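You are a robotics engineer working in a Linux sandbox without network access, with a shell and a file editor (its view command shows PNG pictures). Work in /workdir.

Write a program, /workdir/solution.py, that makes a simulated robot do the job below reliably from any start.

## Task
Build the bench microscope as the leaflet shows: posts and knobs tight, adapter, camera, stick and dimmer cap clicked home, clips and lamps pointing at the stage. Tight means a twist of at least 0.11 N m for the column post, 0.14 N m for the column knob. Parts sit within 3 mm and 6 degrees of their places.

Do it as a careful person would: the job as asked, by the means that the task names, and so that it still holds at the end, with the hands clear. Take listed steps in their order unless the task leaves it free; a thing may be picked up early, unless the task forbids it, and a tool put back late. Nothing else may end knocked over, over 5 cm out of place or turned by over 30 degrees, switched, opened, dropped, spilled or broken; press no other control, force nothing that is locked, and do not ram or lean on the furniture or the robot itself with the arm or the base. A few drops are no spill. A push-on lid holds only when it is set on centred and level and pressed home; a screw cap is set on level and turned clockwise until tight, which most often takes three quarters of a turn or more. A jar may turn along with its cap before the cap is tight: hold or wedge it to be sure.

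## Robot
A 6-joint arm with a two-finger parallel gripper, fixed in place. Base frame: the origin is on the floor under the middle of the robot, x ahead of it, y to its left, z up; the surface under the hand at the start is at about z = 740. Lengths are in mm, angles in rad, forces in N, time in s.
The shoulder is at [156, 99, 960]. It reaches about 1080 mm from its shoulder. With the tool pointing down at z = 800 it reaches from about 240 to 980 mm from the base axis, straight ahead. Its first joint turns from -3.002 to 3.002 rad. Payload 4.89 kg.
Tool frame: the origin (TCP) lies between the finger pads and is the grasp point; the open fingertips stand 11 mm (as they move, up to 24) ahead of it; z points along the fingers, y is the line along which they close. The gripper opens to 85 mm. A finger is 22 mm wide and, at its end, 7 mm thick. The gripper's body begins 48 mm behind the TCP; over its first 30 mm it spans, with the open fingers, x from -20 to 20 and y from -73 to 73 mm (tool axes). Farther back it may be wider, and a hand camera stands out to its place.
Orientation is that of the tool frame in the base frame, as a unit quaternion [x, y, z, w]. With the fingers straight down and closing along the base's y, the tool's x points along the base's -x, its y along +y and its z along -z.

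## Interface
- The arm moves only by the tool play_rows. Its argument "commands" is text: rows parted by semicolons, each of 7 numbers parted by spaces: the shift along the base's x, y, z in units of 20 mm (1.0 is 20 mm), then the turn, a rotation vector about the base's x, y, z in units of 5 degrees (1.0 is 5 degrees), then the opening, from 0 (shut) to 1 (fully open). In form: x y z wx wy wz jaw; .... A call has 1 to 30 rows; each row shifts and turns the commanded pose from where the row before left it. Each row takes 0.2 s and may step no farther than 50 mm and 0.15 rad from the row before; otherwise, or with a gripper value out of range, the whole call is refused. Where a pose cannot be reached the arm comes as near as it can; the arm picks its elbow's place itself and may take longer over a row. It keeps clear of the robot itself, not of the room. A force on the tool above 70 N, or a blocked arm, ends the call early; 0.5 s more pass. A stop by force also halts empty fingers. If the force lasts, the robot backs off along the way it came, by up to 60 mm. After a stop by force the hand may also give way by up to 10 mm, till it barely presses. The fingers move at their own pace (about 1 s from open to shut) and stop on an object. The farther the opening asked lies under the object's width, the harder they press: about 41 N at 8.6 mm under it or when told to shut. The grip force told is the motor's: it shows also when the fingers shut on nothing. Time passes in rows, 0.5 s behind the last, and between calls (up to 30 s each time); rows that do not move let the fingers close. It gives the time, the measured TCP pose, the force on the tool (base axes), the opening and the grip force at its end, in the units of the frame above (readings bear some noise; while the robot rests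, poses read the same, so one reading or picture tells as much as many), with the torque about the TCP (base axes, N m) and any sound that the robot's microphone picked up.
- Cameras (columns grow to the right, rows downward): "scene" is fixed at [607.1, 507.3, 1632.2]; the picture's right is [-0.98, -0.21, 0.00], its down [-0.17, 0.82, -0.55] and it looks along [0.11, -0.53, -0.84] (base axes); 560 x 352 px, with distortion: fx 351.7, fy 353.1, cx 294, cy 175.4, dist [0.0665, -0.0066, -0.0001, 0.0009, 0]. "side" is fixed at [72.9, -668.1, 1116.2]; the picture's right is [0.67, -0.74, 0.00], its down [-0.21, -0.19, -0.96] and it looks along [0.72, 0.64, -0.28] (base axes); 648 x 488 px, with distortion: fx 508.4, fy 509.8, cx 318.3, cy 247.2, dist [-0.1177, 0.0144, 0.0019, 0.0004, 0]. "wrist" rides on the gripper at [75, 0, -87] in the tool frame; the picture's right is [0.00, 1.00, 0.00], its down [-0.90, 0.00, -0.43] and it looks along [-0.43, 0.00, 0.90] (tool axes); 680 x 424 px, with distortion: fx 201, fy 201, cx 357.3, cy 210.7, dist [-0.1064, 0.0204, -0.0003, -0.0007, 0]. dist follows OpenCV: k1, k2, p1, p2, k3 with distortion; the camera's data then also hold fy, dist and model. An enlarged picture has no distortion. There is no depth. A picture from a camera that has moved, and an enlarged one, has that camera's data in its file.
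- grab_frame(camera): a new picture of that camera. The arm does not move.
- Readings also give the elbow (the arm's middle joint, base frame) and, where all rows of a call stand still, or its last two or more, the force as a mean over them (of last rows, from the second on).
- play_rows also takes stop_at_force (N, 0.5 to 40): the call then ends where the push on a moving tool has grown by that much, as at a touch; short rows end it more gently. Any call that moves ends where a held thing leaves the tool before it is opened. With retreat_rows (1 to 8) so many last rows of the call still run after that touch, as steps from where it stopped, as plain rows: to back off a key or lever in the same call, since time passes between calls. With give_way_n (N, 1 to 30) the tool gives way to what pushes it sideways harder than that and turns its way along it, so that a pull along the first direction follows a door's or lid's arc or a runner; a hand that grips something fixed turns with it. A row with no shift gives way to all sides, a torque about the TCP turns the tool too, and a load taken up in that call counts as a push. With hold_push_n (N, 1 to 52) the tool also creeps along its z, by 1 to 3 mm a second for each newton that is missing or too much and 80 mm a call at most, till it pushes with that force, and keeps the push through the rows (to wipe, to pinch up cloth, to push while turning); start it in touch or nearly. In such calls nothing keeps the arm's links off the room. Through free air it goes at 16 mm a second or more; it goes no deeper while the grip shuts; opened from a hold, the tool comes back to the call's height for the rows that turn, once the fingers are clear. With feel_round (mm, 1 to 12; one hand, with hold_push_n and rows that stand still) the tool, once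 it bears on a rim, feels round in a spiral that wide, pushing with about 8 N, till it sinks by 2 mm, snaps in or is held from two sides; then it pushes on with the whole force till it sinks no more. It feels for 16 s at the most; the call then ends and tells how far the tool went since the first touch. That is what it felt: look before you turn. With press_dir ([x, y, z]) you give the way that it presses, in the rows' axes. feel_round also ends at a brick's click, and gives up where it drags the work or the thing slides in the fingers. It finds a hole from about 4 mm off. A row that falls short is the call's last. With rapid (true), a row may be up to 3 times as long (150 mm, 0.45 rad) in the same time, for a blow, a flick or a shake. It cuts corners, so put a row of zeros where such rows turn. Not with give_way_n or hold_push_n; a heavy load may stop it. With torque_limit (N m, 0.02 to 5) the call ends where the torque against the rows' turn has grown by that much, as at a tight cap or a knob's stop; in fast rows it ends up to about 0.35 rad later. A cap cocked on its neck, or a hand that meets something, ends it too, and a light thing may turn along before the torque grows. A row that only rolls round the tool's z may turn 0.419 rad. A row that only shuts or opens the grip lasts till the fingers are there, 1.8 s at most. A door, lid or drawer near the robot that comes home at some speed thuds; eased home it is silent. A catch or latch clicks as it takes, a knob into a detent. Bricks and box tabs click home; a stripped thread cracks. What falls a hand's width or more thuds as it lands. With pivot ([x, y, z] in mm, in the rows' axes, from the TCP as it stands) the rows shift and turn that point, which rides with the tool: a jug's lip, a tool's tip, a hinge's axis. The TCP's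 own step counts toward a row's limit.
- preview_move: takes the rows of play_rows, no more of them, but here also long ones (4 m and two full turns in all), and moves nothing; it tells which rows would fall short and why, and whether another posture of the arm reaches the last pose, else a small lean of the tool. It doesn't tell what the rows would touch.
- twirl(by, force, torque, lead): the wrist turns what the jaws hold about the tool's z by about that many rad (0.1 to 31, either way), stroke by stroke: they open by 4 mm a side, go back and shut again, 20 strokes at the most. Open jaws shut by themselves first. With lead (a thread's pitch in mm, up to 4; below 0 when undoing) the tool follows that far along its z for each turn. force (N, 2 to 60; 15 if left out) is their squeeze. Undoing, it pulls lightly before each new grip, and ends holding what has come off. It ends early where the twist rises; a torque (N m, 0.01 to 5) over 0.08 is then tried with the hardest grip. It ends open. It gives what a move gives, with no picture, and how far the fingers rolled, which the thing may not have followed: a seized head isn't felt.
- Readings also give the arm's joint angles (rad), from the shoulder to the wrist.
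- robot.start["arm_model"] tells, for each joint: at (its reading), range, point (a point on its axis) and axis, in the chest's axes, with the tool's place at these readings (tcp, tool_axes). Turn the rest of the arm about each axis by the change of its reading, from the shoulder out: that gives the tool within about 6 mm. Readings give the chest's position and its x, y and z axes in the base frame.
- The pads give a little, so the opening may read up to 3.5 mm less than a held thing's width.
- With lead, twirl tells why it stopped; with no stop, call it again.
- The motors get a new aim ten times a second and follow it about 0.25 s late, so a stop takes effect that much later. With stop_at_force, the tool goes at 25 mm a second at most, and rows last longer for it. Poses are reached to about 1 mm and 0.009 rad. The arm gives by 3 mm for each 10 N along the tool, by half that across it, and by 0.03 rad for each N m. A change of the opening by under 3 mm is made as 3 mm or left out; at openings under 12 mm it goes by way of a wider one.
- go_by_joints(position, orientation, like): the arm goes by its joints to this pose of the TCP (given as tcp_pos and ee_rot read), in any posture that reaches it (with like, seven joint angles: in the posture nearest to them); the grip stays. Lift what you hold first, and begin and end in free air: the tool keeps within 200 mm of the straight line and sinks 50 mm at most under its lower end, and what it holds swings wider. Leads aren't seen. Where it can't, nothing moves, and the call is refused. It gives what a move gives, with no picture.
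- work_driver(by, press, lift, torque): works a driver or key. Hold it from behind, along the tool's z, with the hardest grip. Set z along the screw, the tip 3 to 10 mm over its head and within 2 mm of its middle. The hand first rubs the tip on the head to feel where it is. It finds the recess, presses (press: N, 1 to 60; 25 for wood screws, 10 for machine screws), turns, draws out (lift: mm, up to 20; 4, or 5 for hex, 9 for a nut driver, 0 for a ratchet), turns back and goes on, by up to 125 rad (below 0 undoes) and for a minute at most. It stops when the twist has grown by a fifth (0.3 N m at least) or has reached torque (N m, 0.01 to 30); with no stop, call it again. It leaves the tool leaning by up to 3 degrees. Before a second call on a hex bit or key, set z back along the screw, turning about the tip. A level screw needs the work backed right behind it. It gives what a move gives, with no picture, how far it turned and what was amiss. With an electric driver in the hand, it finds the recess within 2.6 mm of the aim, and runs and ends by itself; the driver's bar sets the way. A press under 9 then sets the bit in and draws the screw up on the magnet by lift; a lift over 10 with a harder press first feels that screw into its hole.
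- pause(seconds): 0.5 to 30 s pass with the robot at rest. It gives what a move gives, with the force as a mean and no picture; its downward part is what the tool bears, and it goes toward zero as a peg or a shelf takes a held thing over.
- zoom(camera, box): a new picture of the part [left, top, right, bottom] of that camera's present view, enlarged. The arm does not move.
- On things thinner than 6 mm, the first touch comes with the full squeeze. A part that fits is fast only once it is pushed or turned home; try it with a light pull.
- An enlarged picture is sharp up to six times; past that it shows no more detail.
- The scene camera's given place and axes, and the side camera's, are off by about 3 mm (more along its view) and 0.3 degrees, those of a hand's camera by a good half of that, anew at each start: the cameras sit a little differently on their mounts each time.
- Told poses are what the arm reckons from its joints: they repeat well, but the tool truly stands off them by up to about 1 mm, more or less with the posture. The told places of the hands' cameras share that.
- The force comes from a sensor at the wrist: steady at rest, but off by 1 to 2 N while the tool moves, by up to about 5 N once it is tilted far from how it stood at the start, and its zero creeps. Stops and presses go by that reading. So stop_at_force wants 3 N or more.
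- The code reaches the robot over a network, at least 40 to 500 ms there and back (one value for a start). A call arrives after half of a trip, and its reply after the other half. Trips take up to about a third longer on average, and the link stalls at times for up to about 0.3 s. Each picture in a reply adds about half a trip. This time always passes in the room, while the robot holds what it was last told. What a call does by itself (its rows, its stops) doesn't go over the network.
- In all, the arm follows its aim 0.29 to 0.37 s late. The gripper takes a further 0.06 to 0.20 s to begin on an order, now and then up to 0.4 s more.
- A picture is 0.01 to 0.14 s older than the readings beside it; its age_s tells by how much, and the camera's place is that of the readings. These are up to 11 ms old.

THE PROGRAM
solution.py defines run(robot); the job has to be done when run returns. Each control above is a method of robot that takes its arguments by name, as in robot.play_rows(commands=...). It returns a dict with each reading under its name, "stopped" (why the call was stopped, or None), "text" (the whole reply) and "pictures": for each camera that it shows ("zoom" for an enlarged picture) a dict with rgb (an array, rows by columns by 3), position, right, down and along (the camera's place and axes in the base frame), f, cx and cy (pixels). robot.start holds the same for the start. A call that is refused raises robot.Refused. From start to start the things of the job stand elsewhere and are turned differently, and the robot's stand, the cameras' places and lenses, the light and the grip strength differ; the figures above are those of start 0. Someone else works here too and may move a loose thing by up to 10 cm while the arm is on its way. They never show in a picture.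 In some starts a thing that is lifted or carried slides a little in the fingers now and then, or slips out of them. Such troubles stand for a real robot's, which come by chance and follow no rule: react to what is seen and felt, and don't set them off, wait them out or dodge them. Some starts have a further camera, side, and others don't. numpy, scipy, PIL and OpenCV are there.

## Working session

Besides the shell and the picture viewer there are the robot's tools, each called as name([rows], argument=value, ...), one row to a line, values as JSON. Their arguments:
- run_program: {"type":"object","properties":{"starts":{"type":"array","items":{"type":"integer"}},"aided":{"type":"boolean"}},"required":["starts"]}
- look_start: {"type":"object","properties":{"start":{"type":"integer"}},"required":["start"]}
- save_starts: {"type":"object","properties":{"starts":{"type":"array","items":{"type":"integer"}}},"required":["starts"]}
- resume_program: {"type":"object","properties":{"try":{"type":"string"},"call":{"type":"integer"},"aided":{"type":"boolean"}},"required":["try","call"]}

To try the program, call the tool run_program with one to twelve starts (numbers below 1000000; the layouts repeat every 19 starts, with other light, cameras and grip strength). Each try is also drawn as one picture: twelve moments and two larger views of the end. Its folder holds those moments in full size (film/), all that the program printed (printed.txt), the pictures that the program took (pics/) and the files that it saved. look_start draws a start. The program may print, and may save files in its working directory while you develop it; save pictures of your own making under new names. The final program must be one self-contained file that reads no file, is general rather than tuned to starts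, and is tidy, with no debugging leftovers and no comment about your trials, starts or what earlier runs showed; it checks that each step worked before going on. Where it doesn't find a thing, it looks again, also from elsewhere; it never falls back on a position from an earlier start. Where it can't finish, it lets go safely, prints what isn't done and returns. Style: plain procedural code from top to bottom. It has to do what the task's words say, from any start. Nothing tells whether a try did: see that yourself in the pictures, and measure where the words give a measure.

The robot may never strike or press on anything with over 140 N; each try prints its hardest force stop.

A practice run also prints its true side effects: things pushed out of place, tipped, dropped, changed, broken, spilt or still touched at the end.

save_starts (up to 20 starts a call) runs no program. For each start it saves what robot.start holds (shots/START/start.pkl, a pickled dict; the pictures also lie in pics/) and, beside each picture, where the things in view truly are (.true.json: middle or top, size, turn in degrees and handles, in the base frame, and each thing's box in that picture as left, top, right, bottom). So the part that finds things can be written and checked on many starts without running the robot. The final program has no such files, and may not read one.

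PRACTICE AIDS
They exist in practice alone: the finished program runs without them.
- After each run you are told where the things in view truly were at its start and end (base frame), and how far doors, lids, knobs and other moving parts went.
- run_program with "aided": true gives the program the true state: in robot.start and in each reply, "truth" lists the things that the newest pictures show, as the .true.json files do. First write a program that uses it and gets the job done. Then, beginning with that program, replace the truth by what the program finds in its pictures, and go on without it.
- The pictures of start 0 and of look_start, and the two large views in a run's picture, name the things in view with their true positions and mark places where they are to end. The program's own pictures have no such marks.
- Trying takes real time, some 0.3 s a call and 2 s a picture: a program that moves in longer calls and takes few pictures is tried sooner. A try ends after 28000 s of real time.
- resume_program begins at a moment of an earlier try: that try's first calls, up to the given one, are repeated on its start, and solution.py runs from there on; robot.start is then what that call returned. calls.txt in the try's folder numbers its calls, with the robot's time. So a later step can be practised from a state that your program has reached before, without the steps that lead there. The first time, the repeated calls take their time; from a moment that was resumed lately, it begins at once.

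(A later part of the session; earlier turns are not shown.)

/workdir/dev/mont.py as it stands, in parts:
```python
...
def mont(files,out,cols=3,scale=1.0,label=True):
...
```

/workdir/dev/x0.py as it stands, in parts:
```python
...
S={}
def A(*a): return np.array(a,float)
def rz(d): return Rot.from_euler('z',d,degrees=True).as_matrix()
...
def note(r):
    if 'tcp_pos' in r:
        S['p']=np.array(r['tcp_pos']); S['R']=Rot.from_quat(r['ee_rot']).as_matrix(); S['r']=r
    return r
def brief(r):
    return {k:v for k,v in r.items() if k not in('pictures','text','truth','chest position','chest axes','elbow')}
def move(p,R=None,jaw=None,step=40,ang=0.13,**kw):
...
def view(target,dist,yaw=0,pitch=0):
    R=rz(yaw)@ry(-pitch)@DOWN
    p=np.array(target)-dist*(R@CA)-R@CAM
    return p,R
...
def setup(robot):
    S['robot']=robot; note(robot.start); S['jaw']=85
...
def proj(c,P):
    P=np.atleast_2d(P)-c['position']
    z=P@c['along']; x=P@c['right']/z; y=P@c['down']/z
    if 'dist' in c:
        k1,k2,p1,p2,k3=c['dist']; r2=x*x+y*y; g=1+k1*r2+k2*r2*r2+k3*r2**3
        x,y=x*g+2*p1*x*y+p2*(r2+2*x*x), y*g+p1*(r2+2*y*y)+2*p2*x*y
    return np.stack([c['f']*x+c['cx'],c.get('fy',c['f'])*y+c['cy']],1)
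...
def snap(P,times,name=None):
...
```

```bash
cd /workdir/dev; cat > 10_head.py <<'EOF'
"""Builds the bench microscope of the leaflet.

Every part is described as a set of convex solids. The same description serves to find the
part in the wrist camera's pictures and to plan grasps that touch nothing else.
Lengths are in mm, forces in N. Poses are 4x4 matrices in the robot's base frame.
"""
import math

import cv2
import numpy as np
from scipy import ndimage
from scipy.spatial import ConvexHull, cKDTree
from scipy.spatial.transform import Rotation

X, Y, Z = np.eye(3)
DOWN = np.diag([-1.0, 1.0, -1.0])


# ---------------------------------------------------------------- geometry

def vec(*values):
    return np.array(values, float)


def unit(v):
    return v / np.maximum(np.linalg.norm(v, axis=-1, keepdims=True), 1e-12)


def turn(axis, degrees):
    return Rotation.from_rotvec(np.multiply.outer(np.radians(degrees), axis)).as_matrix()


def pose(place=(0, 0, 0), rotation=np.eye(3)):
    place, rotation = np.asarray(place, float), np.asarray(rotation, float)
    result = np.zeros(np.broadcast_shapes(place.shape[:-1], rotation.shape[:-2]) + (4, 4))
    result[..., :3, :3], result[..., :3, 3], result[..., 3, 3] = rotation, place, 1
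    return result


def inverse(T):
    back = np.swapaxes(T[..., :3, :3], -1, -2)
    return pose(-(back @ T[..., :3, 3:])[..., 0], back)


def apply(T, points):
    if np.ndim(points) == 1:
        return T[..., :3, :3] @ points + T[..., :3, 3]
    return points @ np.swapaxes(T[..., :3, :3], -1, -2) + T[..., None, :3, 3]


def shifted(T, offset):
    return pose(T[..., :3, 3] + offset, T[..., :3, :3])


def angle_between(a, b):
    return np.degrees(np.arccos(np.clip(np.sum(unit(a) * unit(b), -1), -1, 1)))


def rotation_onto(a, b):
    """The smallest rotation that takes direction a to direction b."""
    axis = np.cross(a, b)
    if np.linalg.norm(axis) < 1e-9:
        axis = np.cross(a, X if abs(unit(a)[0]) < 0.9 else Y)
    return turn(unit(axis), angle_between(a, b))


def heading(v):
    return np.degrees(np.arctan2(v[..., 1], v[..., 0]))


def wrapped(degrees, period=360):
    return (degrees + period / 2) % period - period / 2


def directions(count):
    """Directions spread evenly over the sphere."""
    k = np.arange(count) + 0.5
    z = 1 - 2 * k / count
    around = k * math.pi * (3 - math.sqrt(5))
    return np.stack([np.sqrt(1 - z * z) * np.cos(around), np.sqrt(1 - z * z) * np.sin(around), z], 1)


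EOF
cat > 20_solids.py <<'EOF'
# ---------------------------------------------------------------- solids

def solid(stuff, corners):
    hull = ConvexHull(corners)
    planes = hull.equations[np.unique(hull.equations.round(5), axis=0, return_index=True)[1]]
    middle = (corners.min(0) + corners.max(0)) / 2
    return dict(stuff=stuff, hull=hull, planes=planes, corners=corners[hull.vertices], middle=middle,
                radius=np.linalg.norm(corners - middle, axis=1).max())


def lathe(stuff, profile, at=(0, 0, 0), lean=np.eye(3), sides=40):
    """A convex body of revolution; the profile lists (diameter, height)."""
    a = np.arange(sides) * 2 * math.pi / sides
    rings = [np.stack([d / 2 * np.cos(a), d / 2 * np.sin(a), np.full(sides, z)], 1) for d, z in profile]
    return solid(stuff, np.vstack(rings) @ lean.T + at)


def rod(stuff, diameter, low, high, at=(0, 0, 0)):
    return lathe(stuff, [(diameter, low), (diameter, high)], at)


def disc(stuff, diameter, z, at=(0, 0, 0)):
    """A hole or mark on a face, seen as a flat patch."""
    return rod(stuff, diameter, z - 0.12, z + 0.12, at)


def block(stuff, xs, ys, zs, rounding=0.0):
    """A box, its upright edges rounded."""
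    a = np.radians(np.linspace(0, 90, 6))
    outline = [(x + sx * rounding * (math.cos(t) - 1), y + sy * rounding * (math.sin(t) - 1))
               for x, sx in zip(xs, (-1, 1)) for y, sy in zip(ys, (-1, 1)) for t in a]
    return solid(stuff, np.unique([(x, y, z) for x, y in outline for z in zs], axis=0).astype(float))


def depth_outside(solids, points):
    """For each point roughly its distance from the solids, negative inside."""
    return np.min([(points @ s['planes'][:, :3].T + s['planes'][:, 3]).max(-1) for s in solids], 0)


def hidden(solids, points, eye, margin=-0.05):
    """Which points the solids hide from the eye."""
    result = np.zeros(len(points), bool)
    rays = eye - points
    way = unit(rays)
    for s in solids:
        to_middle = s['middle'] - points
        near = np.sum(to_middle ** 2, 1) - np.sum(to_middle * way, 1) ** 2 < (s['radius'] + abs(margin)) ** 2
        near &= ~result
        if near.any():
            gap = points[near] @ s['planes'][:, :3].T + s['planes'][:, 3] - margin
            rate = rays[near] @ s['planes'][:, :3].T
            t = -gap / np.where(np.abs(rate) < 1e-9, 1e-9, rate)
            enter = np.where(rate <= -1e-9, t, 0).max(1)
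            leave = np.where(rate > -1e-9, t, 1).min(1)
            result[near] = np.maximum(enter, 0) < np.minimum(leave, 1)
    return result


def shape(solids, spacing=1.0):
    """Samples the edges and the skin of a set of solids."""
    edges, skin = [], []
    random = np.random.default_rng(0)
    for s in solids:
        hull, others = s['hull'], [o for o in solids if o is not s]
        for face, neighbours in enumerate(hull.neighbors):
            for k, other in enumerate(neighbours):
                n1, n2 = hull.equations[face, :3], hull.equations[other, :3]
                if other > face and n1 @ n2 < 0.99999:
                    a, b = hull.points[np.delete(hull.simplices[face], k)]
                    length = np.linalg.norm(b - a)
                    count = int(length / spacing + random.random())
                    for t in (np.arange(count) + 0.5) / max(count, 1):
                        edges.append([*(a + t * (b - a)), *((b - a) / length), *n1, *n2])
        triangles = hull.points[hull.simplices]
        areas = np.linalg.norm(np.cross(triangles[:, 1] - triangles[:, 0], triangles[:, 2] - triangles[:, 0]), axis=1)
        faces = random.choice(len(areas), int(areas.sum() / (8 * spacing ** 2)) + 4, p=areas / areas.sum())
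        points = np.einsum('nk,nkc->nc', random.dirichlet(np.ones(3), len(faces)), triangles[faces])
        bare = depth_outside(others, points) > 0.01 if others else np.ones(len(points), bool)
        skin += [(p, n, s['stuff']) for p, n in zip(points[bare], hull.equations[faces[bare], :3])]
    edges = np.array(edges)
    edges = edges[depth_outside(solids, edges[:, :3]) > -0.05]
    corners = np.vstack([s['corners'] for s in solids])
    middle = (corners.min(0) + corners.max(0)) / 2
    return dict(solids=solids, points=edges[:, :3], tangents=edges[:, 3:6], left=edges[:, 6:9], right=edges[:, 9:],
                crease=np.sum(edges[:, 6:9] * edges[:, 9:], 1) < 0.5, skin=np.array([s[0] for s in skin]),
                normals=np.array([s[1] for s in skin]), stuff=np.array([s[2] for s in skin]), corners=corners,
                middle=middle, radius=np.linalg.norm(corners - middle, axis=1).max(), outlines={})


def outline(model, eye, limit):
    """Indices of the edge samples that show from the eye, given in the model's frame."""
    rays = eye - model['points']
    left, right = np.sum(rays * model['left'], 1) > 0, np.sum(rays * model['right'], 1) > 0
    index = np.flatnonzero((left != right) | (model['crease'] & left))
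    index = thinned(index, 2 * limit)
    index = index[~hidden(model['solids'], model['points'][index], eye)]
    return thinned(index, limit)


def facing(model, eye, limit):
    """Indices of the skin samples that show from the eye."""
    index = np.flatnonzero(np.sum(unit(eye - model['skin']) * model['normals'], 1) > 0.35)
    index = thinned(index, 2 * limit)
    return thinned(index[~hidden(model['solids'], model['skin'][index], eye)], limit)


def thinned(index, limit):
    return index if len(index) <= limit else index[np.linspace(0, len(index) - 1, limit).astype(int)]


EOF
cat > geo.py <<'EOF'
# parametrised models for measuring
exec(open('/workdir/dev/10_head.py').read()); exec(open('/workdir/dev/20_solids.py').read())
import pickle
M='/workdir/runs/004_start0/my/'
def load(n,M=M):
    c=pickle.load(open(M+n+'.pkl','rb'))
    Rm=np.stack([c['right'],c['down'],c['along']],1); u,_,vt=np.linalg.svd(Rm)
    v=dict(name=n,rgb=c['rgb'],told=pose(c['position'],u@vt),f=c['f'],cx=c['cx'],cy=c['cy'],tool=pose(c['tcp'],c['R']))
    v['T']=v['told'].copy()
    v['img']=cv2.GaussianBlur(c['rgb'].astype(np.float32),(0,0),0.8)
    return v
def project(v,P):
    q=apply(inverse(v['T']),P); return q[...,:2]/q[...,2:]*v['f']+vec(v['cx'],v['cy'])
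def overlay(v,items,half=None,scale=2,centre=None):
    im=cv2.resize(v['rgb'][:,:,::-1],None,fx=scale,fy=scale,interpolation=cv2.INTER_CUBIC)
    im=(255*(im/255.)**0.6).astype(np.uint8)
    for m,T in items:
        i=outline(m,apply(inverse(T),v['T'][:3,3]),1500)
        uv=(project(v,apply(T,m['points'][i]))+0.5)*scale-0.5
        for a in uv:
            if abs(a).max()<5000: cv2.circle(im,(int(a[0]*16),int(a[1]*16)),10,(255,0,255),-1,cv2.LINE_AA,4)
    if half:
        m,T=items[0]
        c=(project(v,apply(T,m['middle'] if centre is None else centre))*scale).astype(int)
        im=cv2.copyMakeBorder(im,2000,2000,2000,2000,0)[c[1]+2000-half:c[1]+2000+half,c[0]+2000-half:c[0]+2000+half]
    return im
def match(v,m,T,reach,limit=600):
    i=outline(m,apply(inverse(T),v['T'][:3,3]),limit)
    P=apply(T,m['points'][i]); uv=project(v,P); t=unit(project(v,P+0.1*m['tangents'][i]@T[:3,:3].T)-uv); n=t[:,::-1]*vec(1,-1)
    H,W=v['img'].shape[:2]
    ok=(uv[:,0]>reach+3)&(uv[:,0]<W-reach-3)&(uv[:,1]>reach+3)&(uv[:,1]<H-reach-3)
    P,uv,t,n,i=P[ok],uv[ok],t[ok],n[ok],i[ok]
    if not len(P): return P,uv,n,np.zeros(0),np.zeros(0),i
    s=np.arange(-reach-1.5,reach+1.6,0.5)
    prof=0
    for k in (-1.5,0,1.5):
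        g=(uv[:,None]+s[None,:,None]*n[:,None]+k*t[:,None]).astype(np.float32)
        prof=prof+cv2.remap(v['img'],g[...,0],g[...,1],cv2.INTER_LINEAR)/3
    g=np.linalg.norm(prof[:,2:]-prof[:,:-2],axis=2); s=s[1:-1]
    lum=prof[:,1:-1].mean(2)
    peak=(g[:,1:-1]>=g[:,:-2])&(g[:,1:-1]>g[:,2:])
    st=np.minimum(g[:,1:-1]/(lum.mean(1,keepdims=True)+30)/0.12,1)
    sc=np.where(peak,st*np.exp(-0.5*(s[1:-1]/(0.7*reach))**2),0)
    k=sc.argmax(1)+1; r=np.arange(len(k))
    a,b,c=g[r,k-1],g[r,k],g[r,k+1]
    d=s[k]+0.5*np.clip(0.5*(a-c)/np.minimum(a-2*b+c,-1e-6),-1,1)
    w=np.where(sc.max(1)>0,st[r,k-1],0)
    return P,uv,n,d,np.where(w>0.2,w,0),i
def twist(x,c):
    Rm=Rotation.from_rotvec(x[3:]).as_matrix(); return pose(c-Rm@c+x[:3],Rm)
def fit(views,m,T,reaches=(12,8,5,3,3,2,2),free=(1,1,1,1,1,1),viewshift=0.0):
    """pose + optional per-view shift"""
    for reach in reaches:
        c=apply(T,m['middle']); nv=len(views); N=6+3*nv
        Js=[];ds=[];ws=[]
        for k,v in enumerate(views):
            P,uv,n,d,w,_=match(v,m,T,reach)
            if not len(P): continue
            q=apply(inverse(v['T']),P)
            gq=np.concatenate([n,-np.sum(n*q[:,:2],1,keepdims=True)/q[:,2:]],1)*v['f']/q[:,2:]
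            gw=gq@v['T'][:3,:3].T
            J=np.zeros((len(P),N)); J[:,:3]=gw; J[:,3:6]=np.cross(P-c,gw); J[:,6+3*k:9+3*k]=-gw
            Js.append(J);ds.append(d);ws.append(w)
        J=np.vstack(Js);d=np.concatenate(ds);w=np.concatenate(ws)
        pr=np.r_[[1e-3 if f else 1e9 for f in free[:3]],[1. if f else 1e12 for f in free[3:]],np.full(3*nv,10/viewshift**2 if viewshift else 1e9)]
        x0=np.r_[np.zeros(6),np.concatenate([v.get('shift',np.zeros(3)) for v in views])]
        x=np.zeros(N)
        for it in range(5):
            r=d-J@x; ww=w/(1+(r/(0.3*reach))**2)**2
            x=np.linalg.solve(J.T@(J*ww[:,None])+np.diag(pr),J.T@(ww*d)-pr*x0*(viewshift>0))
        T=twist(x[:6],c)@T
        if viewshift:
            for k,v in enumerate(views):
                v['T'][:3,3]+=x[6+3*k:9+3*k]; v['shift']=v.get('shift',0)+x[6+3*k:9+3*k]
    r=d-J@x
    return T, np.mean(w/(1+(r/0.7)**2))
def tune(views,make,par,T,keys=None,steps=(0.5,0.25,0.12),**kw):
    T,s=fit(views,make(**par),T,**kw)
    for st in steps:
        for k in keys or par:
            for sg in (1,-1):
                moved=False
                for _ in range(8):
                    p=dict(par); p[k]=round(p[k]+sg*st,2)
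                    vs=[dict(v,T=v['T'].copy()) for v in views]
                    T2,s2=fit(vs,make(**p),T,reaches=(3,2,2),**kw)
                    if s2>s+1e-4:
                        par,T,s,moved=p,T2,s2,True
                        for a,b in zip(views,vs): a.update(b)
                    else: break
                if moved: break
    return par,T,s
def show(T): return '%s rot %s'%(T[:3,3].round(2),Rotation.from_matrix(T[:3,:3]).as_euler('ZYX',degrees=True).round(2))
def grid(ims,cols,out='/tmp/a.png'):
    import mont; mont.mont(ims,out,cols)
EOF
cat > m1.py <<'EOF'
from geo import *
def base(L=190,W=180,cx=-17,cy=52,cd=7,lx=30,ly=74,ld=13,sx=70,sy=30,sh=12,dx=-71,dy=-62,dh=10,b0=-63.5,b1=29,by=33.5,bl=21.5,bh=3,bw=3):
    s=[block('cream',(-L/2,L/2),(-W/2,W/2),(-12,0))]
    for g in (-1,1):
        s+=[disc('black',cd,0,(cx,g*cy,0)),disc('black',ld,0,(lx,g*ly,0)),lathe('metal',[(6,0),(6,sh-1),(4,sh)],(sx,g*sy,0))]
        ys=sorted((g*by,g*(by-bw)))
        s+=[block('black',(b0,b0+bl),ys,(0,bh)),block('black',(b1-bl,b1),ys,(0,bh))]
    s+=[block('black',(b0,b0+bw),(-by,by),(0,bh)),block('black',(b1-bw,b1),(-by,by),(0,bh)),lathe('metal',[(6,0),(6,dh-1),(4,dh)],(dx,dy,0))]
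    return shape(s,1.5)
if __name__=='__main__':
    vs=[load(n+'_%d'%k) for n in('base','shaft','stud') for k in range(3)]
    m=base(); T,s=fit(vs,m,pose((717.5,-73,764)),viewshift=2); print(show(T),s,[v['shift'].round(1) for v in vs])
    grid([overlay(v,[(m,T)],scale=1) for v in vs],3)
EOF
python3 m1.py
```

```text
[719.79 -72.48 762.83] rot [-0.24  0.27 -0.22] 0.5905054107071125 [array([2.2, 1.1, 1.7]), array([-2.3,  1.2,  0.7]), array([-0.5, -1.3, -0.4]), array([ 0.8, -0. ,  0. ]), array([-1.5,  0.1, -0.2]), array([-0.8, -1.7, -0.1]), array([ 3. ,  1.4, -0.3]), array([-1.1,  0.9, -0.5]), array([ 0. , -1.6, -1. ])]
```

View /tmp/a.png

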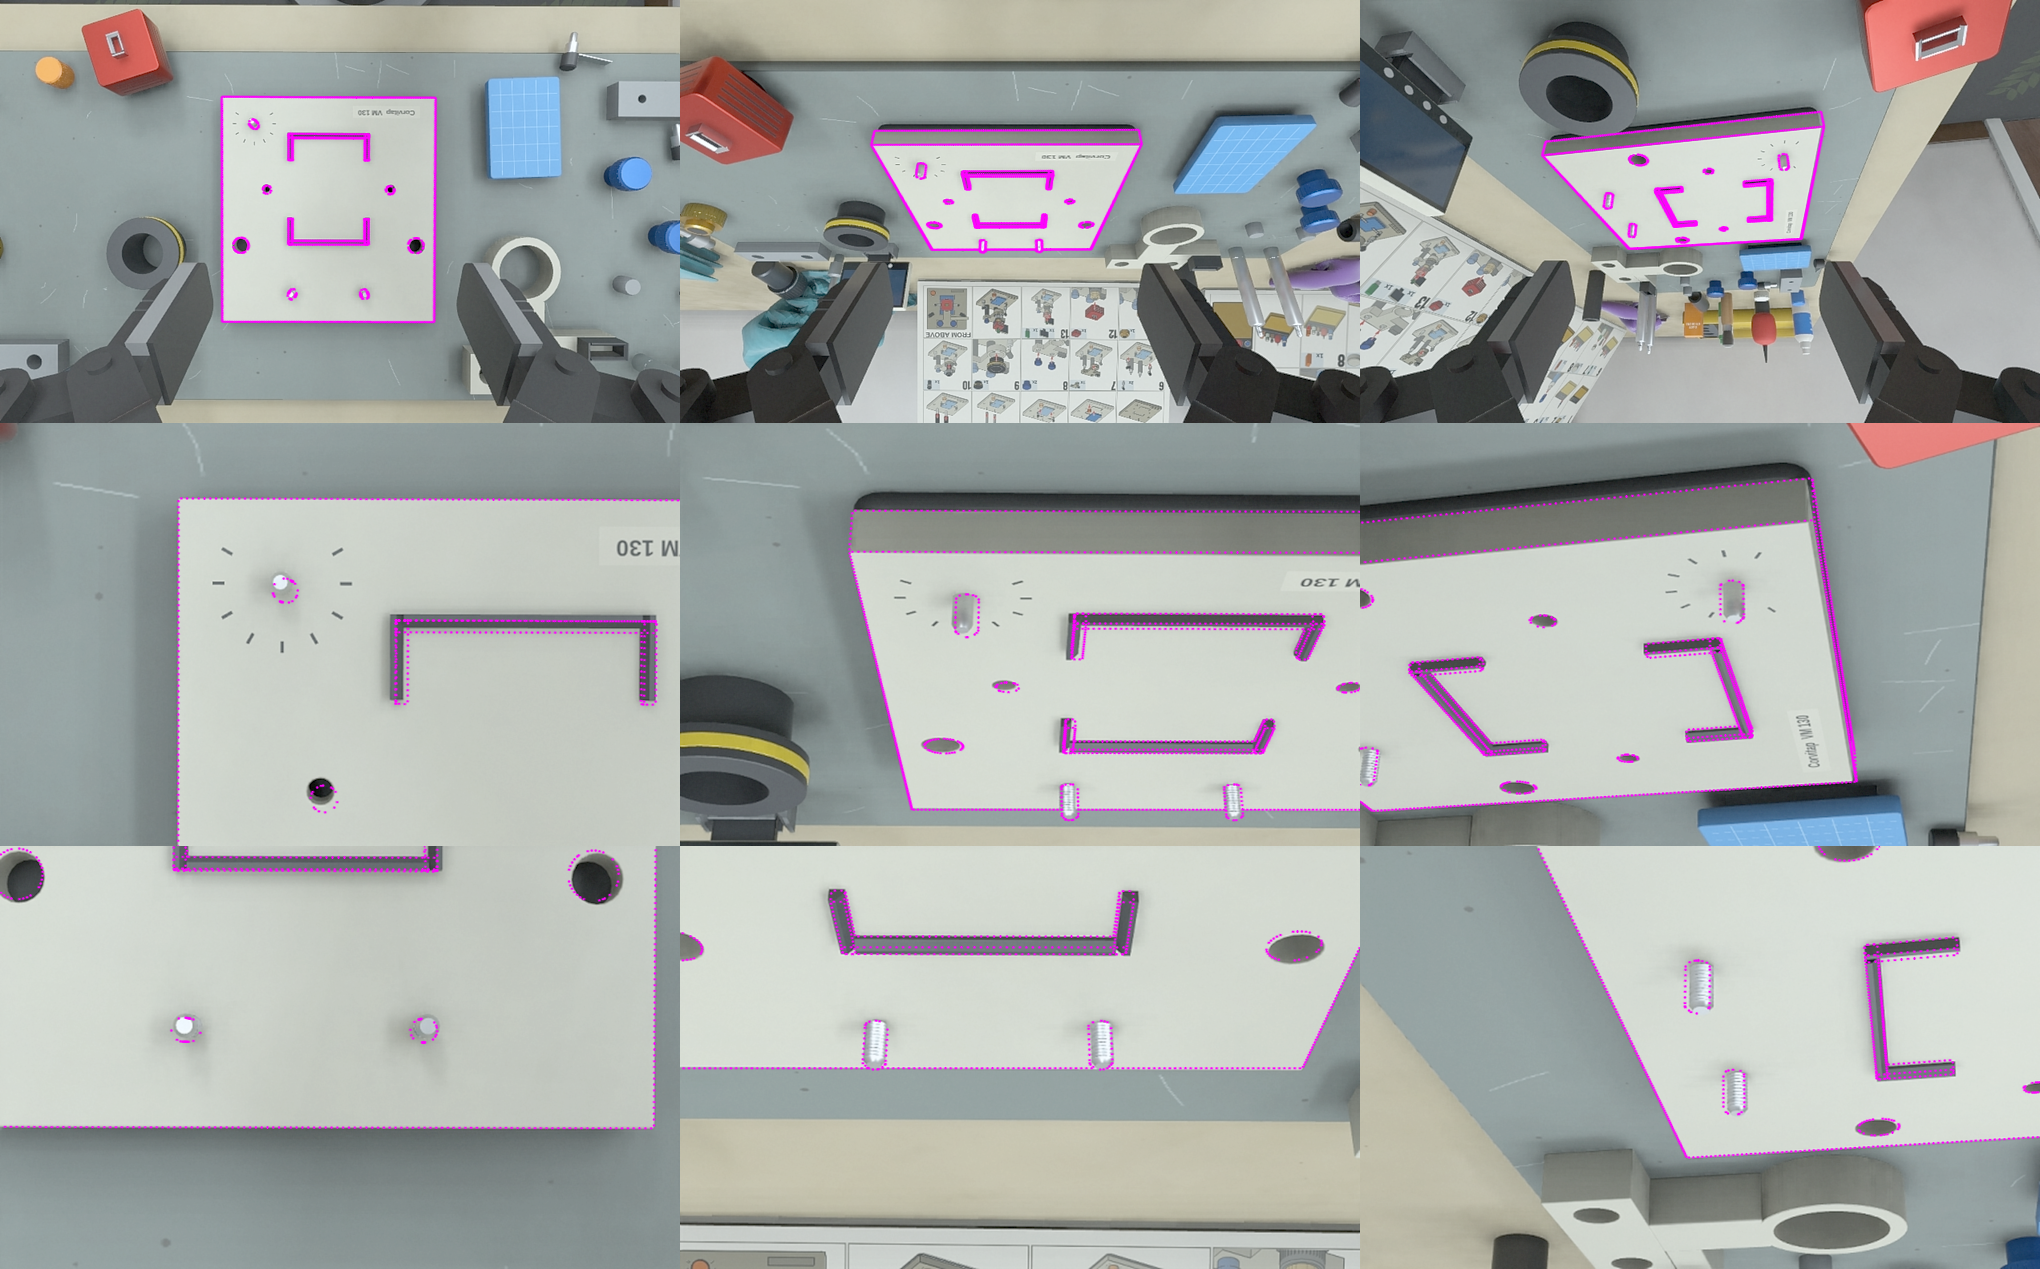

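```bash
cd /workdir/dev; cat x0.py > ../solution.py; cat >> ../solution.py <<'EOF'
def run(robot):
    setup(robot)
    B=A(719,-73,764)
    k=0
    for yaw,pitch,dist in [(0,0,300),(0,-20,300),(0,25,300),(-60,10,300),(-110,0,300),(-110,-20,260),(0,0,400),(60,10,300),(110,0,300),(110,-20,260),(155,0,300),(155,-15,260),(80,0,230),(0,0,230)]:
        p,R=view(B,dist,yaw,pitch)
        r=move(p,R); a=S['p'].copy(); Ra=S['R'].copy()
        snap(B,2.6*dist/300,'c%d_a'%k)
        r=note(robot.pause(seconds=0.5))
        print(k,(a-p).round(1),(S['p']-p).round(1),np.degrees(Rot.from_matrix(Ra@R.T).as_rotvec()).round(2),np.degrees(Rot.from_matrix(S['R']@R.T).as_rotvec()).round(2),r['ft_force'],r['joint angles'],r.get('joints allow a turn about the tool\'s z of'))
        snap(B,2.6*dist/300,'c%d_b'%k)
        k+=1
    move(A(560,-250,950),DOWN)
    for i in range(3):
        r=note(robot.play_rows(commands='0 0 0 0 0 0 1')); print(r['tcp_pos'],r['ee_rot'])
    for i in range(4):
        r=note(robot.play_rows(commands='0.01 0 0 0 0 0 1')); print(r['tcp_pos'],r['ee_rot'])
    sd=robot.start['pictures']['side']
    for yaw,w in [(42,85),(42,45),(42,14),(132,14)]:
        r=move(A(560,-250,950),rz(yaw)@DOWN,jaw=w); r=note(robot.play_rows(commands='; '.join(['0 0 0 0 0 0 %f'%(w/85)]*5))); print(brief(r))
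        u,v=proj(sd,S['p']+A(0,0,70))[0]
        pic=robot.zoom(camera='side',box=[int(u-120),int(v-90),int(u+120),int(v+90)])['pictures']['zoom']; pic['tcp']=S['p']; pic['R']=S['R']; pic['w']=r['gripper_width']
        pickle.dump(pic,open('my/g%d_%d.pkl'%(yaw,w),'wb'))
        pic=robot.zoom(camera='wrist',box=[160,170,560,420])['pictures']['zoom']; pic['tcp']=S['p']; pic['R']=S['R']; pic['w']=r['gripper_width']
        pickle.dump(pic,open('my/w%d_%d.pkl'%(yaw,w),'wb'))
EOF
```

```text
(no output)
```

run_program(starts=[0])

```text
start 0: the program ran to its end; ended at 93 s after 80 calls; force stops 0; side effects: none; picture: runs/005_start0/film.png
truly, at the start (base frame, mm): stage plate middle [650.0, 93.0, 760.0], turned -88.0 degrees; stage clip middle [657.0, 246.0, 753.0], turned 101.0 degrees; spacer tube middle [786.0, 325.0, 753.0], turned 3.0 degrees; stage clip middle [584.0, 151.0, 753.0], turned 80.0 degrees; spacer tube middle [922.0, 169.0, 777.0], turned 171.0 degrees; lens arm middle [808.0, 108.0, 765.0], turned -90.0 degrees; ring light middle [755.0, -220.0, 764.0], turned -90.0 degrees; zoom lens middle [943.0, -408.0, 761.0], turned -96.0 degrees; small monitor middle [847.0, -232.0, 787.0], turned -90.0 degrees; side lamp middle [881.0, -296.0, 784.0], turned 65.0 degrees; side lamp middle [806.0, -444.0, 749.0], turned -81.0 degrees; column post middle [855.0, 250.0, 800.0], turned 180.0 degrees; column post middle [855.0, 206.0, 800.0], turned 180.0 degrees; column knob middle [742.0, 221.0, 760.0], turned -92.0 degrees; column knob middle [689.0, 181.0, 760.0], turned 120.0 degrees; mount adapter middle [754.0, -377.0, 759.0], turned 180.0 degrees
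truly, at the end (base frame, mm): stage plate middle [650.0, 93.0, 760.0], turned -88.0 degrees; stage clip middle [657.0, 246.0, 753.0], turned 101.0 degrees; spacer tube middle [786.0, 325.0, 753.0], turned 3.0 degrees; stage clip middle [584.0, 151.0, 753.0], turned 80.0 degrees; spacer tube middle [922.0, 169.0, 777.0], turned 171.0 degrees; lens arm middle [808.0, 108.0, 765.0], turned -90.0 degrees; ring light middle [755.0, -220.0, 764.0], turned -90.0 degrees; zoom lens middle [943.0, -408.0, 761.0], turned -96.0 degrees; small monitor middle [847.0, -232.0, 787.0], turned -90.0 degrees; side lamp middle [881.0, -296.0, 784.0], turned 65.0 degrees; side lamp middle [806.0, -444.0, 749.0], turned -81.0 degrees; column post middle [855.0, 250.0, 800.0], turned 180.0 degrees; column post middle [855.0, 206.0, 800.0], turned 180.0 degrees; column knob middle [742.0, 221.0, 760.0], turned -92.0 degrees; column knob middle [689.0, 181.0, 760.0], turned 120.0 degrees; mount adapter middle [754.0, -377.0, 759.0], turned 180.0 degrees
0.183, 0.454, 0.0, 1.707, 2.346, 1.871, -2.131] None
10 [-0.2  0.1 -0.4] [-0.2  0.1 -0.5] [-0.2   0.16  0.18] [-0.22  0.05 -0.07] [-0.5, 0.7, -0.1] [-0.323, 0.574, 0.0, 1.326, 1.901, 1.574, -3.026] None
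11 [ 0.1 -0.1 -0. ] [ 0.1 -0.2 -0.1] [ 0.05 -0.18  0.45] [-0.01  0.07  0.43] [-0.1, -0.1, 0.3] [-0.302, 0.41, 0.0, 1.773, 2.442, 1.602, -3.018] None
12 [-0.   0.1 -0.6] [ 0.1  0.1 -0.4] [-0.07  0.09 -0.39] [-0.16  0.01 -0.3 ] [0.0, 0.4, 0.1] [-0.349, 0.524, 0.0, 1.588, 2.112, 1.573, -1.74] None
13 [-0.2 -0.3 -0.4] [-0.3 -0.3 -0.4] [-0.11 -0.34  0.  ] [ 0.   -0.34  0.11] [-0.3, 0.6, -1.1] [-0.326, 0.473, 0.0, 1.67, 2.15, 1.569, -0.33] None
[559.8, -249.8, 949.9] [0.003, 1.0, 0.001, 0.0]
[559.8, -249.8, 949.9] [0.003, 1.0, 0.001, 0.0]
[559.8, -249.8, 949.9] [0.003, 1.0, 0.001, 0.0]
[559.8, -249.8, 949.9] [0.003, 1.0, 0.001, 0.0]
[559.8, -249.8, 949.9] [0.003, 1.0, 0.001, 0.0]
[561.0, -249.7, 950.1] [0.003, 1.0, 0.001, 0.0]
[561.0, -249.7, 950.0] [0.003, 1.0, 0.001, 0.0]
{'stopped': None, 't': 76.6, 'tcp_pos': [559.9, -249.8, 950.1], 'ee_rot': [-0.358, 0.934, 0.001, 0.0], 'ft_force': [-0.4, 0.6, 0.0], 'mean force': [-0.31, 0.63, -0.03], 'wrist_torque': [-0.1, -0.05, 0.01], 'gripper_width': 85.2, 'gripper_force': 0.1, 'joint angles': [-0.705, 0.227, 0.0, 1.826, 2.051, 1.571, -1.436], "joints allow a turn about the tool's z of": [4.363, -1.571]}
{'stopped': None, 't': 81.0, 'tcp_pos': [560.1, -251.0, 950.0], 'ee_rot': [-0.361, 0.933, -0.003, -0.001], 'ft_force': [1.0, 0.3, 0.1], 'mean force': [0.86, 0.16, 0.09], 'wrist_torque': [-0.04, 0.16, 0.03], 'gripper_width': 45.2, 'gripper_force': 0.1, 'joint angles': [-0.705, 0.227, 0.0, 1.829, 2.059, 1.576, -1.443], "joints allow a turn about the tool's z of": [4.363, -1.571]}
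{'stopped': None, 't': 85.4, 'tcp_pos': [559.8, -249.8, 950.2], 'ee_rot': [-0.357, 0.934, 0.001, 0.0], 'ft_force': [0.7, 0.1, -0.6], 'mean force': [0.4, 0.11, -0.69], 'wrist_torque': [-0.02, 0.08, 0.04], 'gripper_width': 14.4, 'gripper_force': 0.1, 'joint angles': [-0.705, 0.227, 0.0, 1.826, 2.051, 1.571, -1.436], "joints allow a turn about the tool's z of": [4.363, -1.571]}
{'stopped': None, 't': 91.6, 'tcp_pos': [559.6, -249.4, 949.7], 'ee_rot': [0.914, -0.406, 0.0, -0.001], 'ft_force': [-0.6, 0.0, -0.3], 'mean force': [-0.66, 0.07, -0.5], 'wrist_torque': [-0.01, -0.06, 0.01], 'gripper_width': 14.4, 'gripper_force': 0.0, 'joint angles': [-0.707, 0.225, 0.0, 1.829, 2.054, 1.569, -3.011], "joints allow a turn about the tool's z of": [5.934, 0.0]}
```

```bash
cd /workdir; head -11 runs/005_start0/printed.txt | cut -c1-170; cat runs/005_start0/calls.txt | head -12 | tr '\n' ';'; cd dev; cat > m2.py <<'EOF'
from m1 import *
M5='/workdir/runs/005_start0/my/'
def handeye(vs,m,T,H=np.eye(4),reaches=(12,8,5,3,3,2,2),viewshift=0.0):
    for reach in reaches:
        c=T[:3,3]; nv=len(vs); N=12+3*nv; Js=[];ds=[];ws=[]
        for k,v in enumerate(vs):
            v['T']=shifted(v['told']@H,v.get('shift',0))
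            P,uv,n,d,w,_=match(v,m,T,reach)
            q=apply(inverse(v['T']),P)
            gq=np.concatenate([n,-np.sum(n*q[:,:2],1,keepdims=True)/q[:,2:]],1)*v['f']/q[:,2:]
            gw=gq@v['T'][:3,:3].T
            J=np.zeros((len(P),N)); J[:,:3]=gw; J[:,3:6]=np.cross(P-c,gw); J[:,6:9]=-gq; J[:,9:12]=-np.cross(q,gq); J[:,12+3*k:15+3*k]=-gw
            Js.append(J);ds.append(d);ws.append(w)
        J=np.vstack(Js);d=np.concatenate(ds);w=np.concatenate(ws)
        pr=np.r_[np.full(12,1e-3),np.full(3*nv,10/viewshift**2 if viewshift else 1e9)]
        x0=np.r_[np.zeros(12),np.concatenate([v.get('shift',np.zeros(3)) for v in vs])]
        x=np.zeros(N)
        for it in range(5):
            r=d-J@x; ww=w/(1+(r/(0.3*reach))**2)**2
            x=np.linalg.solve(J.T@(J*ww[:,None])+np.diag(pr),J.T@(ww*d)-pr*x0*(viewshift>0))
        T=twist(x[:6],c)@T; H=H@twist(x[6:12],np.zeros(3))
        for k,v in enumerate(vs):
            v['shift']=v.get('shift',0)+x[12+3*k:15+3*k]; v['T']=shifted(v['told']@H,v['shift'])
    return T,H,np.mean(w/(1+((d-J@x)/0.7)**2))
if __name__=='__main__':
    import inspect
    par={k:p.default for k,p in inspect.signature(base).parameters.items()}
    vs=[load('c%d_b'%k,M5) for k in range(14)]
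    T,H,s=handeye(vs,base(),pose((719,-73,764))); print(show(T),show(H),s)
    par.update(cx=-18,dx=-72,dy=-63,by=34,b0=-65,ly=75)
    for it in range(2):
        par,T,s=tune(vs[::2],base,par,T,steps=(0.5,0.2) if it==0 else (0.2,),viewshift=0.5); print(par,s)
        T,H,s=handeye(vs,base(**par),T,H,reaches=(4,3,2,2),viewshift=0.5); print(show(T),show(H),s)
    print([v['shift'].round(1).tolist() for v in vs])
    pickle.dump((par,T,H),open('cal0.pkl','wb'))
    va=[load('c%d_a'%k,M5) for k in range(14)]
    T,H,s=handeye(va,base(**par),T,H,reaches=(4,3,2,2),viewshift=0.5); print(show(T),show(H),s)
    print([v['shift'].round(1).tolist() for v in va])
EOF
time python3 m2.py
```

```text
0 [ 0.1 -0.1 -0.1] [-0.1 -0.2 -0.2] [-0.11  0.   -0.11] [ 0.    0.   -0.11] [-0.6, 0.8, -1.1] [-0.342, 0.339, 0.0, 1.682, 2.023, 1.571, -0.339] None
1 [ 0.4  0.4 -0.2] [ 0.1  0.2 -0.1] [0.13 0.15 0.09] [0.02 0.15 0.11] [-1.0, 0.1, -0.6] [-0.274, 0.677, 0.0, 1.086, 1.426, 1.662, -0.26] None
2 [-0.4 -0.3  0.5] [-0.3 -0.4  0.5] [ 0.22 -0.29  0.05] [ 0.22 -0.18  0.05] [0.6, -0.5, 0.1] [-0.483, 0.141, 0.0, 2.269, 2.803, 1.368, -0.445] None
3 [ 0.3  0.1 -1.5] [ 0.4  0.1 -0.8] [-0.2   0.16 -0.41] [-0.21  0.17 -0.15] [-0.2, 0.5, -0.4] [-0.162, 0.346, 0.0, 1.752, 2.21, 1.709, 0.88] None
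4 [0.1 0.2 0.6] [ 0.4 -0.   0. ] [ 0.07 -0.09  0.05] [-0.03 -0.16  0.05] [0.3, 0.6, -0.1] [-0.232, 0.49, 0.0, 1.461, 1.953, 1.571, 1.686] None
5 [-0.1  0.1  0.1] [-0.  -0.   0.2] [ 0.37 -0.3   0.2 ] [ 0.2  -0.25  0.13] [-0.9, 1.5, -1.1] [-0.469, 0.466, 0.0, 1.62, 2.044, 1.22, 1.44] None
6 [0.  0.  0.6] [0.3 0.1 0.5] [-0.11 -0.23 -0.23] [-0.11 -0.23 -0.23] [0.1, 0.7, -0.4] [-0.367, 0.168, 0.0, 1.658, 1.831, 1.573, -0.361] None
7 [-0.1 -0.8  0. ] [-0.2 -0.5  0.2] [-0.04 -0.11  0.28] [ 0.03 -0.19  0.12] [-0.3, 0.5, 0.4] [-0.517, 0.384, 0.0, 1.663, 2.051, 1.395, -1.567] None
8 [0.2 0.8 0.2] [0.2 0.8 0.3] [-0.19  0.13  0.2 ] [-0.09  0.07  0.04] [-0.4, 0.3, -0.6] [-0.374, 0.515, 0.0, 1.421, 1.936, 1.574, -2.295] None
9 [-0.5  0.2 -0. ] [-0.5  0.1 -0. ] [-0.16 -0.15 -0.04] [-0.16 -0.15 -0.04] [0.4, 0.5, 0.4] [-0.183, 0.454, 0.0, 1.707, 2.346, 1.871, -2.131] None
10 [-0.2  0.1 -0.4] [-0.2  0.1 -0.5] [-0.2   0.16  0.18] [-0.22  0.05 -0.07] [-0.5, 0.7, -0.1] [-0.323, 0.574, 0.0, 1.326, 1.901, 1.574, -3.026] None
1 2.3 s play_rows;2 2.6 s zoom;3 4.0 s pause;4 4.3 s zoom;5 6.0 s play_rows;6 6.3 s zoom;7 7.7 s pause;8 8.0 s zoom;9 10.6 s play_rows;10 10.9 s zoom;11 12.3 s pause;12 12.6 s zoom;[719.19 -72.39 766.29] rot [-0.18 -0.21  0.01] [ 1.21 -0.46 -5.23] rot [-0.11 -0.   -0.42] 0.5909340859694536
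{'L': 189.8, 'W': 179.6, 'cx': -18, 'cy': 52.5, 'cd': 6.5, 'lx': 30.3, 'ly': 74.6, 'ld': 13, 'sx': 69.0, 'sy': 30.4, 'sh': 12, 'dx': -72, 'dy': -62.8, 'dh': 10, 'b0': -64.7, 'b1': 28.5, 'by': 34.5, 'bl': 22.2, 'bh': 3, 'bw': 3.5} 0.7940805406713612
[719.47 -72.42 766.23] rot [-0.17  0.04  0.02] [ 0.88  0.22 -4.93] rot [-0.1   0.06 -0.29] 0.8090873771808977
{'L': 189.6, 'W': 179.8, 'cx': -18, 'cy': 52.5, 'cd': 6.7, 'lx': 30.3, 'ly': 74.6, 'ld': 13, 'sx': 69.0, 'sy': 30.4, 'sh': 12, 'dx': -72.2, 'dy': -62.8, 'dh': 10, 'b0': -64.7, 'b1': 28.5, 'by': 34.5, 'bl': 22.2, 'bh': 3, 'bw': 3.5} 0.8048264501205448
[719.46 -72.43 766.23] rot [-0.14 -0.    0.01] [ 0.92  0.24 -4.94] rot [-0.13  0.05 -0.28] 0.819820458322697
[[-0.1, 0.0, 0.0], [-0.0, -0.1, 0.2], [-0.0, 0.0, 0.0], [-0.0, 0.2, -0.2], [-0.1, -0.1, 0.1], [0.0, -0.1, -0.2], [-0.2, 0.0, 0.4], [-0.0, 0.1, 0.1], [-0.0, -0.0, 0.1], [0.1, -0.1, -0.2], [0.1, 0.0, 0.1], [0.0, -0.0, -0.1], [0.1, 0.1, -0.2], [0.2, -0.0, -0.2]]
[719.45 -72.47 766.15] rot [-0.19 -0.    0.01] [ 1.04  0.19 -4.82] rot [-0.09  0.02 -0.29] 0.8180060692877634
[[0.2, -0.0, 0.2], [-0.1, -0.1, 0.3], [0.0, 0.1, 0.1], [-0.1, 0.2, -0.1], [-0.0, 0.0, -0.0], [0.0, -0.1, -0.1], [-0.2, -0.0, 0.4], [-0.1, 0.0, 0.1], [-0.1, -0.1, 0.1], [0.1, -0.0, -0.3], [0.0, 0.1, 0.2], [0.1, -0.0, -0.3], [0.1, 0.1, -0.2], [0.2, -0.0, -0.2]]
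real	0m22.040s
user	0m42.850s
sys	0m0.807s
```

```bash
cd /workdir/dev; cat > m3.py <<'EOF'
from geo import *
import inspect, sys
_,TB,H=pickle.load(open('cal0.pkl','rb'))
def V(*names,M=M):
    vs=[load(n,M) for n in names]
    for v in vs: v['T']=v['told']@H
    return vs
def clip(pd=6,pl=10,cd=10,cl=18.3,lt=0.8,lw=8,lx=35.5,kd=13,top=31):
    return shape([lathe('metal',[(pd-2,0),(pd,1),(pd,pl)]),rod('metal',cd,pl,cl),block('metal',(-4,lx),(-lw/2,lw/2),(cl,cl+lt)),lathe('black',[(kd,cl+lt),(kd,top-1),(kd-2,top)])],0.5)
def lamp(pd=12,pl=10,cd=18,cl=26,cc=29,sd=8,hz=60,hx=0,a=20,hd=16,h0=-11,h1=17,ch=4,cd2=10):
    lean=turn(Y,90+a)
    return shape([lathe('metal',[(pd-2,0),(pd,1),(pd,pl)]),lathe('metal',[(cd,pl),(cd,cl),(sd,cc)]),rod('metal',sd,cl,hz),lathe('black',[(cd2,h0),(hd,h0+ch),(hd,h1)],(hx,0,hz),lean)],0.7)
def tube(d=26,i=17,h=74): return shape([rod('black',d,0,h),disc('black',i,h),disc('black',i,0)])
def post(d=16,h=93,c=1.5,sd=6,top=105): return shape([lathe('metal',[(d,0),(d,h-c),(d-2*c,h)]),lathe('metal',[(sd,h),(sd,top-1),(sd-2,top)])])
def knob(d0=19,h0=11,d1=28,h=23.5,c=2,cc=2): return shape([rod('blue',d0,0,h0),lathe('blue',[(d1,h0),(d1,h-c),(d1-2*cc,h)])],0.6)
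def ring(d0=42,h0=20,d1=58,h=32,i=33,y0=23,y1=29): return shape([rod('black',d0,0,h0),rod('black',d1,h0,h),rod('yellow',d1+0.2,y0,y1),disc('black',i,h)])
def adapter(d0=34,h0=14,d1=22,h=22,c=1.5,i=15): return shape([rod('gold',d0,0,h0),lathe('gold',[(d1,h0),(d1,h-c),(d1-2*c,h)]),disc('black',i,h)],0.6)
def cap(d=22,h=16,c=1): return shape([lathe('orange',[(d,0),(d,h-c),(d-2*c,h)])],0.6)
def cam(w=50,l=50,z0=8,z1=38,r=4,cd=30,sx=9,sy=18,sh=8): return shape([rod('black',cd,0,z0),block('red',(-w/2,w/2),(-l/2,l/2),(z0,z1),r),block('metal',(-sx/2,sx/2),(-sy/2,sy/2),(z1,z1+sh))])
def stick(w=17,t=8,z0=14,z1=46,r=2.5): return shape([block('green',(-t/2,t/2),(-w/2,w/2),(z0,z1),r)],0.6)
def monitor(w=80,t=12,z0=22,z1=78,tw=26,tt=6,s0=31,s1=75,sw=74): return shape([block('cream',(-t/2,t/2),(-w/2,w/2),(z0,z1),1.5),block('black',(-tt/2,tt/2),(-tw/2,tw/2),(12,z0)),block('navy',(-t/2-0.2,0),(-sw/2,sw/2),(s0,s1))])
def plate(l=84,w=60,h=8,r=3): return shape([block('sky',(-l/2,l/2),(-w/2,w/2),(0,h),r)])
def arm(h=22,rx=-87,ro=55,ri=43,bw=30,cw=86,c0=-16,c1=16,hy=30.4,hd=17,a0=-30,ay=69,sx=-22.5,sy=55,sw=30,st=14,sh=12):
    return shape([rod('cream',ro,0,h,(rx,0,0)),disc('none',ri,h,(rx,0,0)),block('cream',(rx+ri/2+1,c0+1),(-bw/2,bw/2),(0,h-0.2)),block('cream',(c0,c1),(-cw/2,cw/2),(0,h)),
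      disc('black',hd,h,(0,hy,0)),disc('black',hd,h,(0,-hy,0)),block('cream',(a0,c0),(0,ay),(0,h-0.1)),block('black',(sx-st/2,sx+st/2),(sy-sw/2,sy+sw/2),(h,h+sh))])
def rack(l=80,w=30,h=14,hy=22.5,hd=7): return shape([block('grey',(-w/2,w/2),(-l/2,l/2),(0,h)),disc('black',hd,h,(0,hy,0)),disc('black',hd,h,(0,-hy,0))])
def lens(d0=30,h0=46,d1=42,h1=74,d2=20,h=84,c=2): return shape([lathe('black',[(d0-2*c,0),(d0,c),(d0,h0)]),rod('black',d1,h0,h1),rod('black',d2,h1,h)])
def t3(n): return [n+'_%d'%k for k in range(3)]
def lying(c,zdir,xdir,mid):
    z=unit(vec(*zdir)); x=unit(vec(*xdir)-z*(z@vec(*xdir))); R=np.stack([x,np.cross(z,x),z],1); return pose(vec(*c)-R@vec(*mid),R)
JOBS=dict(
 clip=(clip,t3('clipA'),lying((584,151,753.5),(1,-0.17,0),(0.17,1,0),(14.5,0,15.5)),(1,)*6),
 clipB=(clip,t3('clipB'),lying((657,246,753.5),(1,0.19,0),(-0.19,1,0),(14.5,0,15.5)),(1,)*6),
 lamp=(lamp,['lamp_0','lamp_1','monitor_1','monitor_2'],pose((879.5,-299,748),turn(Z,65)),(1,1,0,0,0,1)),
 lampL=(lamp,['lampL_0','lampL_1','stick_1','adapter_1'],lying((806,-444,749),(-1,-0.16,0),(0.16,-1,0),(3,0,36)),(1,)*6),
 tube=(tube,t3('tube'),pose((922,169,740)),(1,1,0,0,0,0)),
 post=(post,t3('post')+['tube_1'],pose((855,206,748)),(1,1,0,0,0,0)),
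 knob=(knob,t3('knob')+['clipB_2'],pose((742,221,748)),(1,1,0,0,0,0)),
 ring=(ring,t3('ring'),pose((755,-220,748)),(1,1,0,0,0,0)),
 adapter=(adapter,t3('adapter'),pose((754,-377,748)),(1,1,0,0,0,0)),
 cap=(cap,t3('cap'),pose((602,-306,748)),(1,1,0,0,0,0)),
 cam=(cam,t3('cam')+['cap_1'],pose((598,-236,748),turn(Z,107)),(1,1,0,0,0,1)),
 stick=(stick,t3('stick')+['cap_2'],pose((635,-387,748)),(1,1,0,0,0,1)),
 monitor=(monitor,['monitor_1','monitor_2','lamp_1','lamp_2'],pose((847,-232,748)),(1,1,0,0,0,1)),
 plate=(plate,t3('plate'),pose((650,93,756),turn(Z,2)),(1,1,0,0,0,1)),
 arm=(arm,t3('arm')+['post_1'],pose((858,90,748)),(1,1,0,0,0,1)),
 rack=(rack,t3('cliphold'),pose((622,210,748)),(1,1,0,0,0,1)),
 rack2=(lambda l=100,w=26,h=12,hy=30,hd=13: rack(l,w,h,hy,hd),['lamphold_1','lamphold_2','lampL_0','lamp_0'],pose((848,-352,748)),(1,1,0,0,0,1)),
 lens=(lens,['lens_1','lens_2'],lying((943,-408,761),(0.99,-0.1,0.12),(0,1,0),(0,0,42)),(1,)*6))
if __name__=='__main__':
    ims=[]
    for j in sys.argv[2:]:
        make,names,T,free=JOBS[j]; vs=V(*names)
        par={k:p.default for k,p in inspect.signature(make).parameters.items()}
        T,s=fit(vs,make(),T,reaches=(20,12,8,5,3,2),free=free)
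        if int(sys.argv[1]): par,T,s=tune(vs,make,par,T,steps=(1.5,0.6,0.25,0.1),free=free)
        print(j,par,show(T),round(s,2))
        m=make(**par)
        for v in (vs+vs)[:4]:
            sc=min(3,0.95*200/(m['radius']*v['f']/np.linalg.norm(v['T'][:3,3]-T[:3,3])))
            ims.append(overlay(v,[(m,T)],200,sc))
    grid(ims,4)
EOF
export OMP_NUM_THREADS=1 OPENBLAS_NUM_THREADS=1; time python3 m3.py 1 clip clipB lamp lampL
```

```text
clip {'pd': 6, 'pl': 10.25, 'cd': 10.1, 'cl': 18.55, 'lt': 0.8, 'lw': 8.1, 'lx': 36.8, 'kd': 13, 'top': 31} [566.2  139.62 754.86] rot [79.58  3.78 88.82] 0.62
clipB {'pd': 6.1, 'pl': 9.75, 'cd': 10.25, 'cl': 18.3, 'lt': 0.8, 'lw': 8, 'lx': 36.25, 'kd': 13, 'top': 30.85} [644.85 228.66 754.73] rot [100.65   3.79  89.02] 0.66
lamp {'pd': 11.75, 'pl': 12.4, 'cd': 18, 'cl': 26.6, 'cc': 30.4, 'sd': 8, 'hz': 63.0, 'hx': -0.65, 'a': 20.6, 'hd': 16, 'h0': -11.6, 'h1': 17.65, 'ch': 4.85, 'cd2': 10} [ 879.61 -299.04  748.  ] rot [58.79  0.    0.  ] 0.46
lampL {'pd': 12.9, 'pl': 10, 'cd': 18, 'cl': 26.0, 'cc': 33.5, 'sd': 6.5, 'hz': 59.4, 'hx': 0, 'a': 19.0, 'hd': 15.4, 'h0': -12.2, 'h1': 17, 'ch': 4.6, 'cd2': 10} [ 837.02 -436.91  750.76] rot [-81.03   1.76  92.1 ] 0.55
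real	0m28.117s
user	0m27.124s
sys	0m0.928s
```

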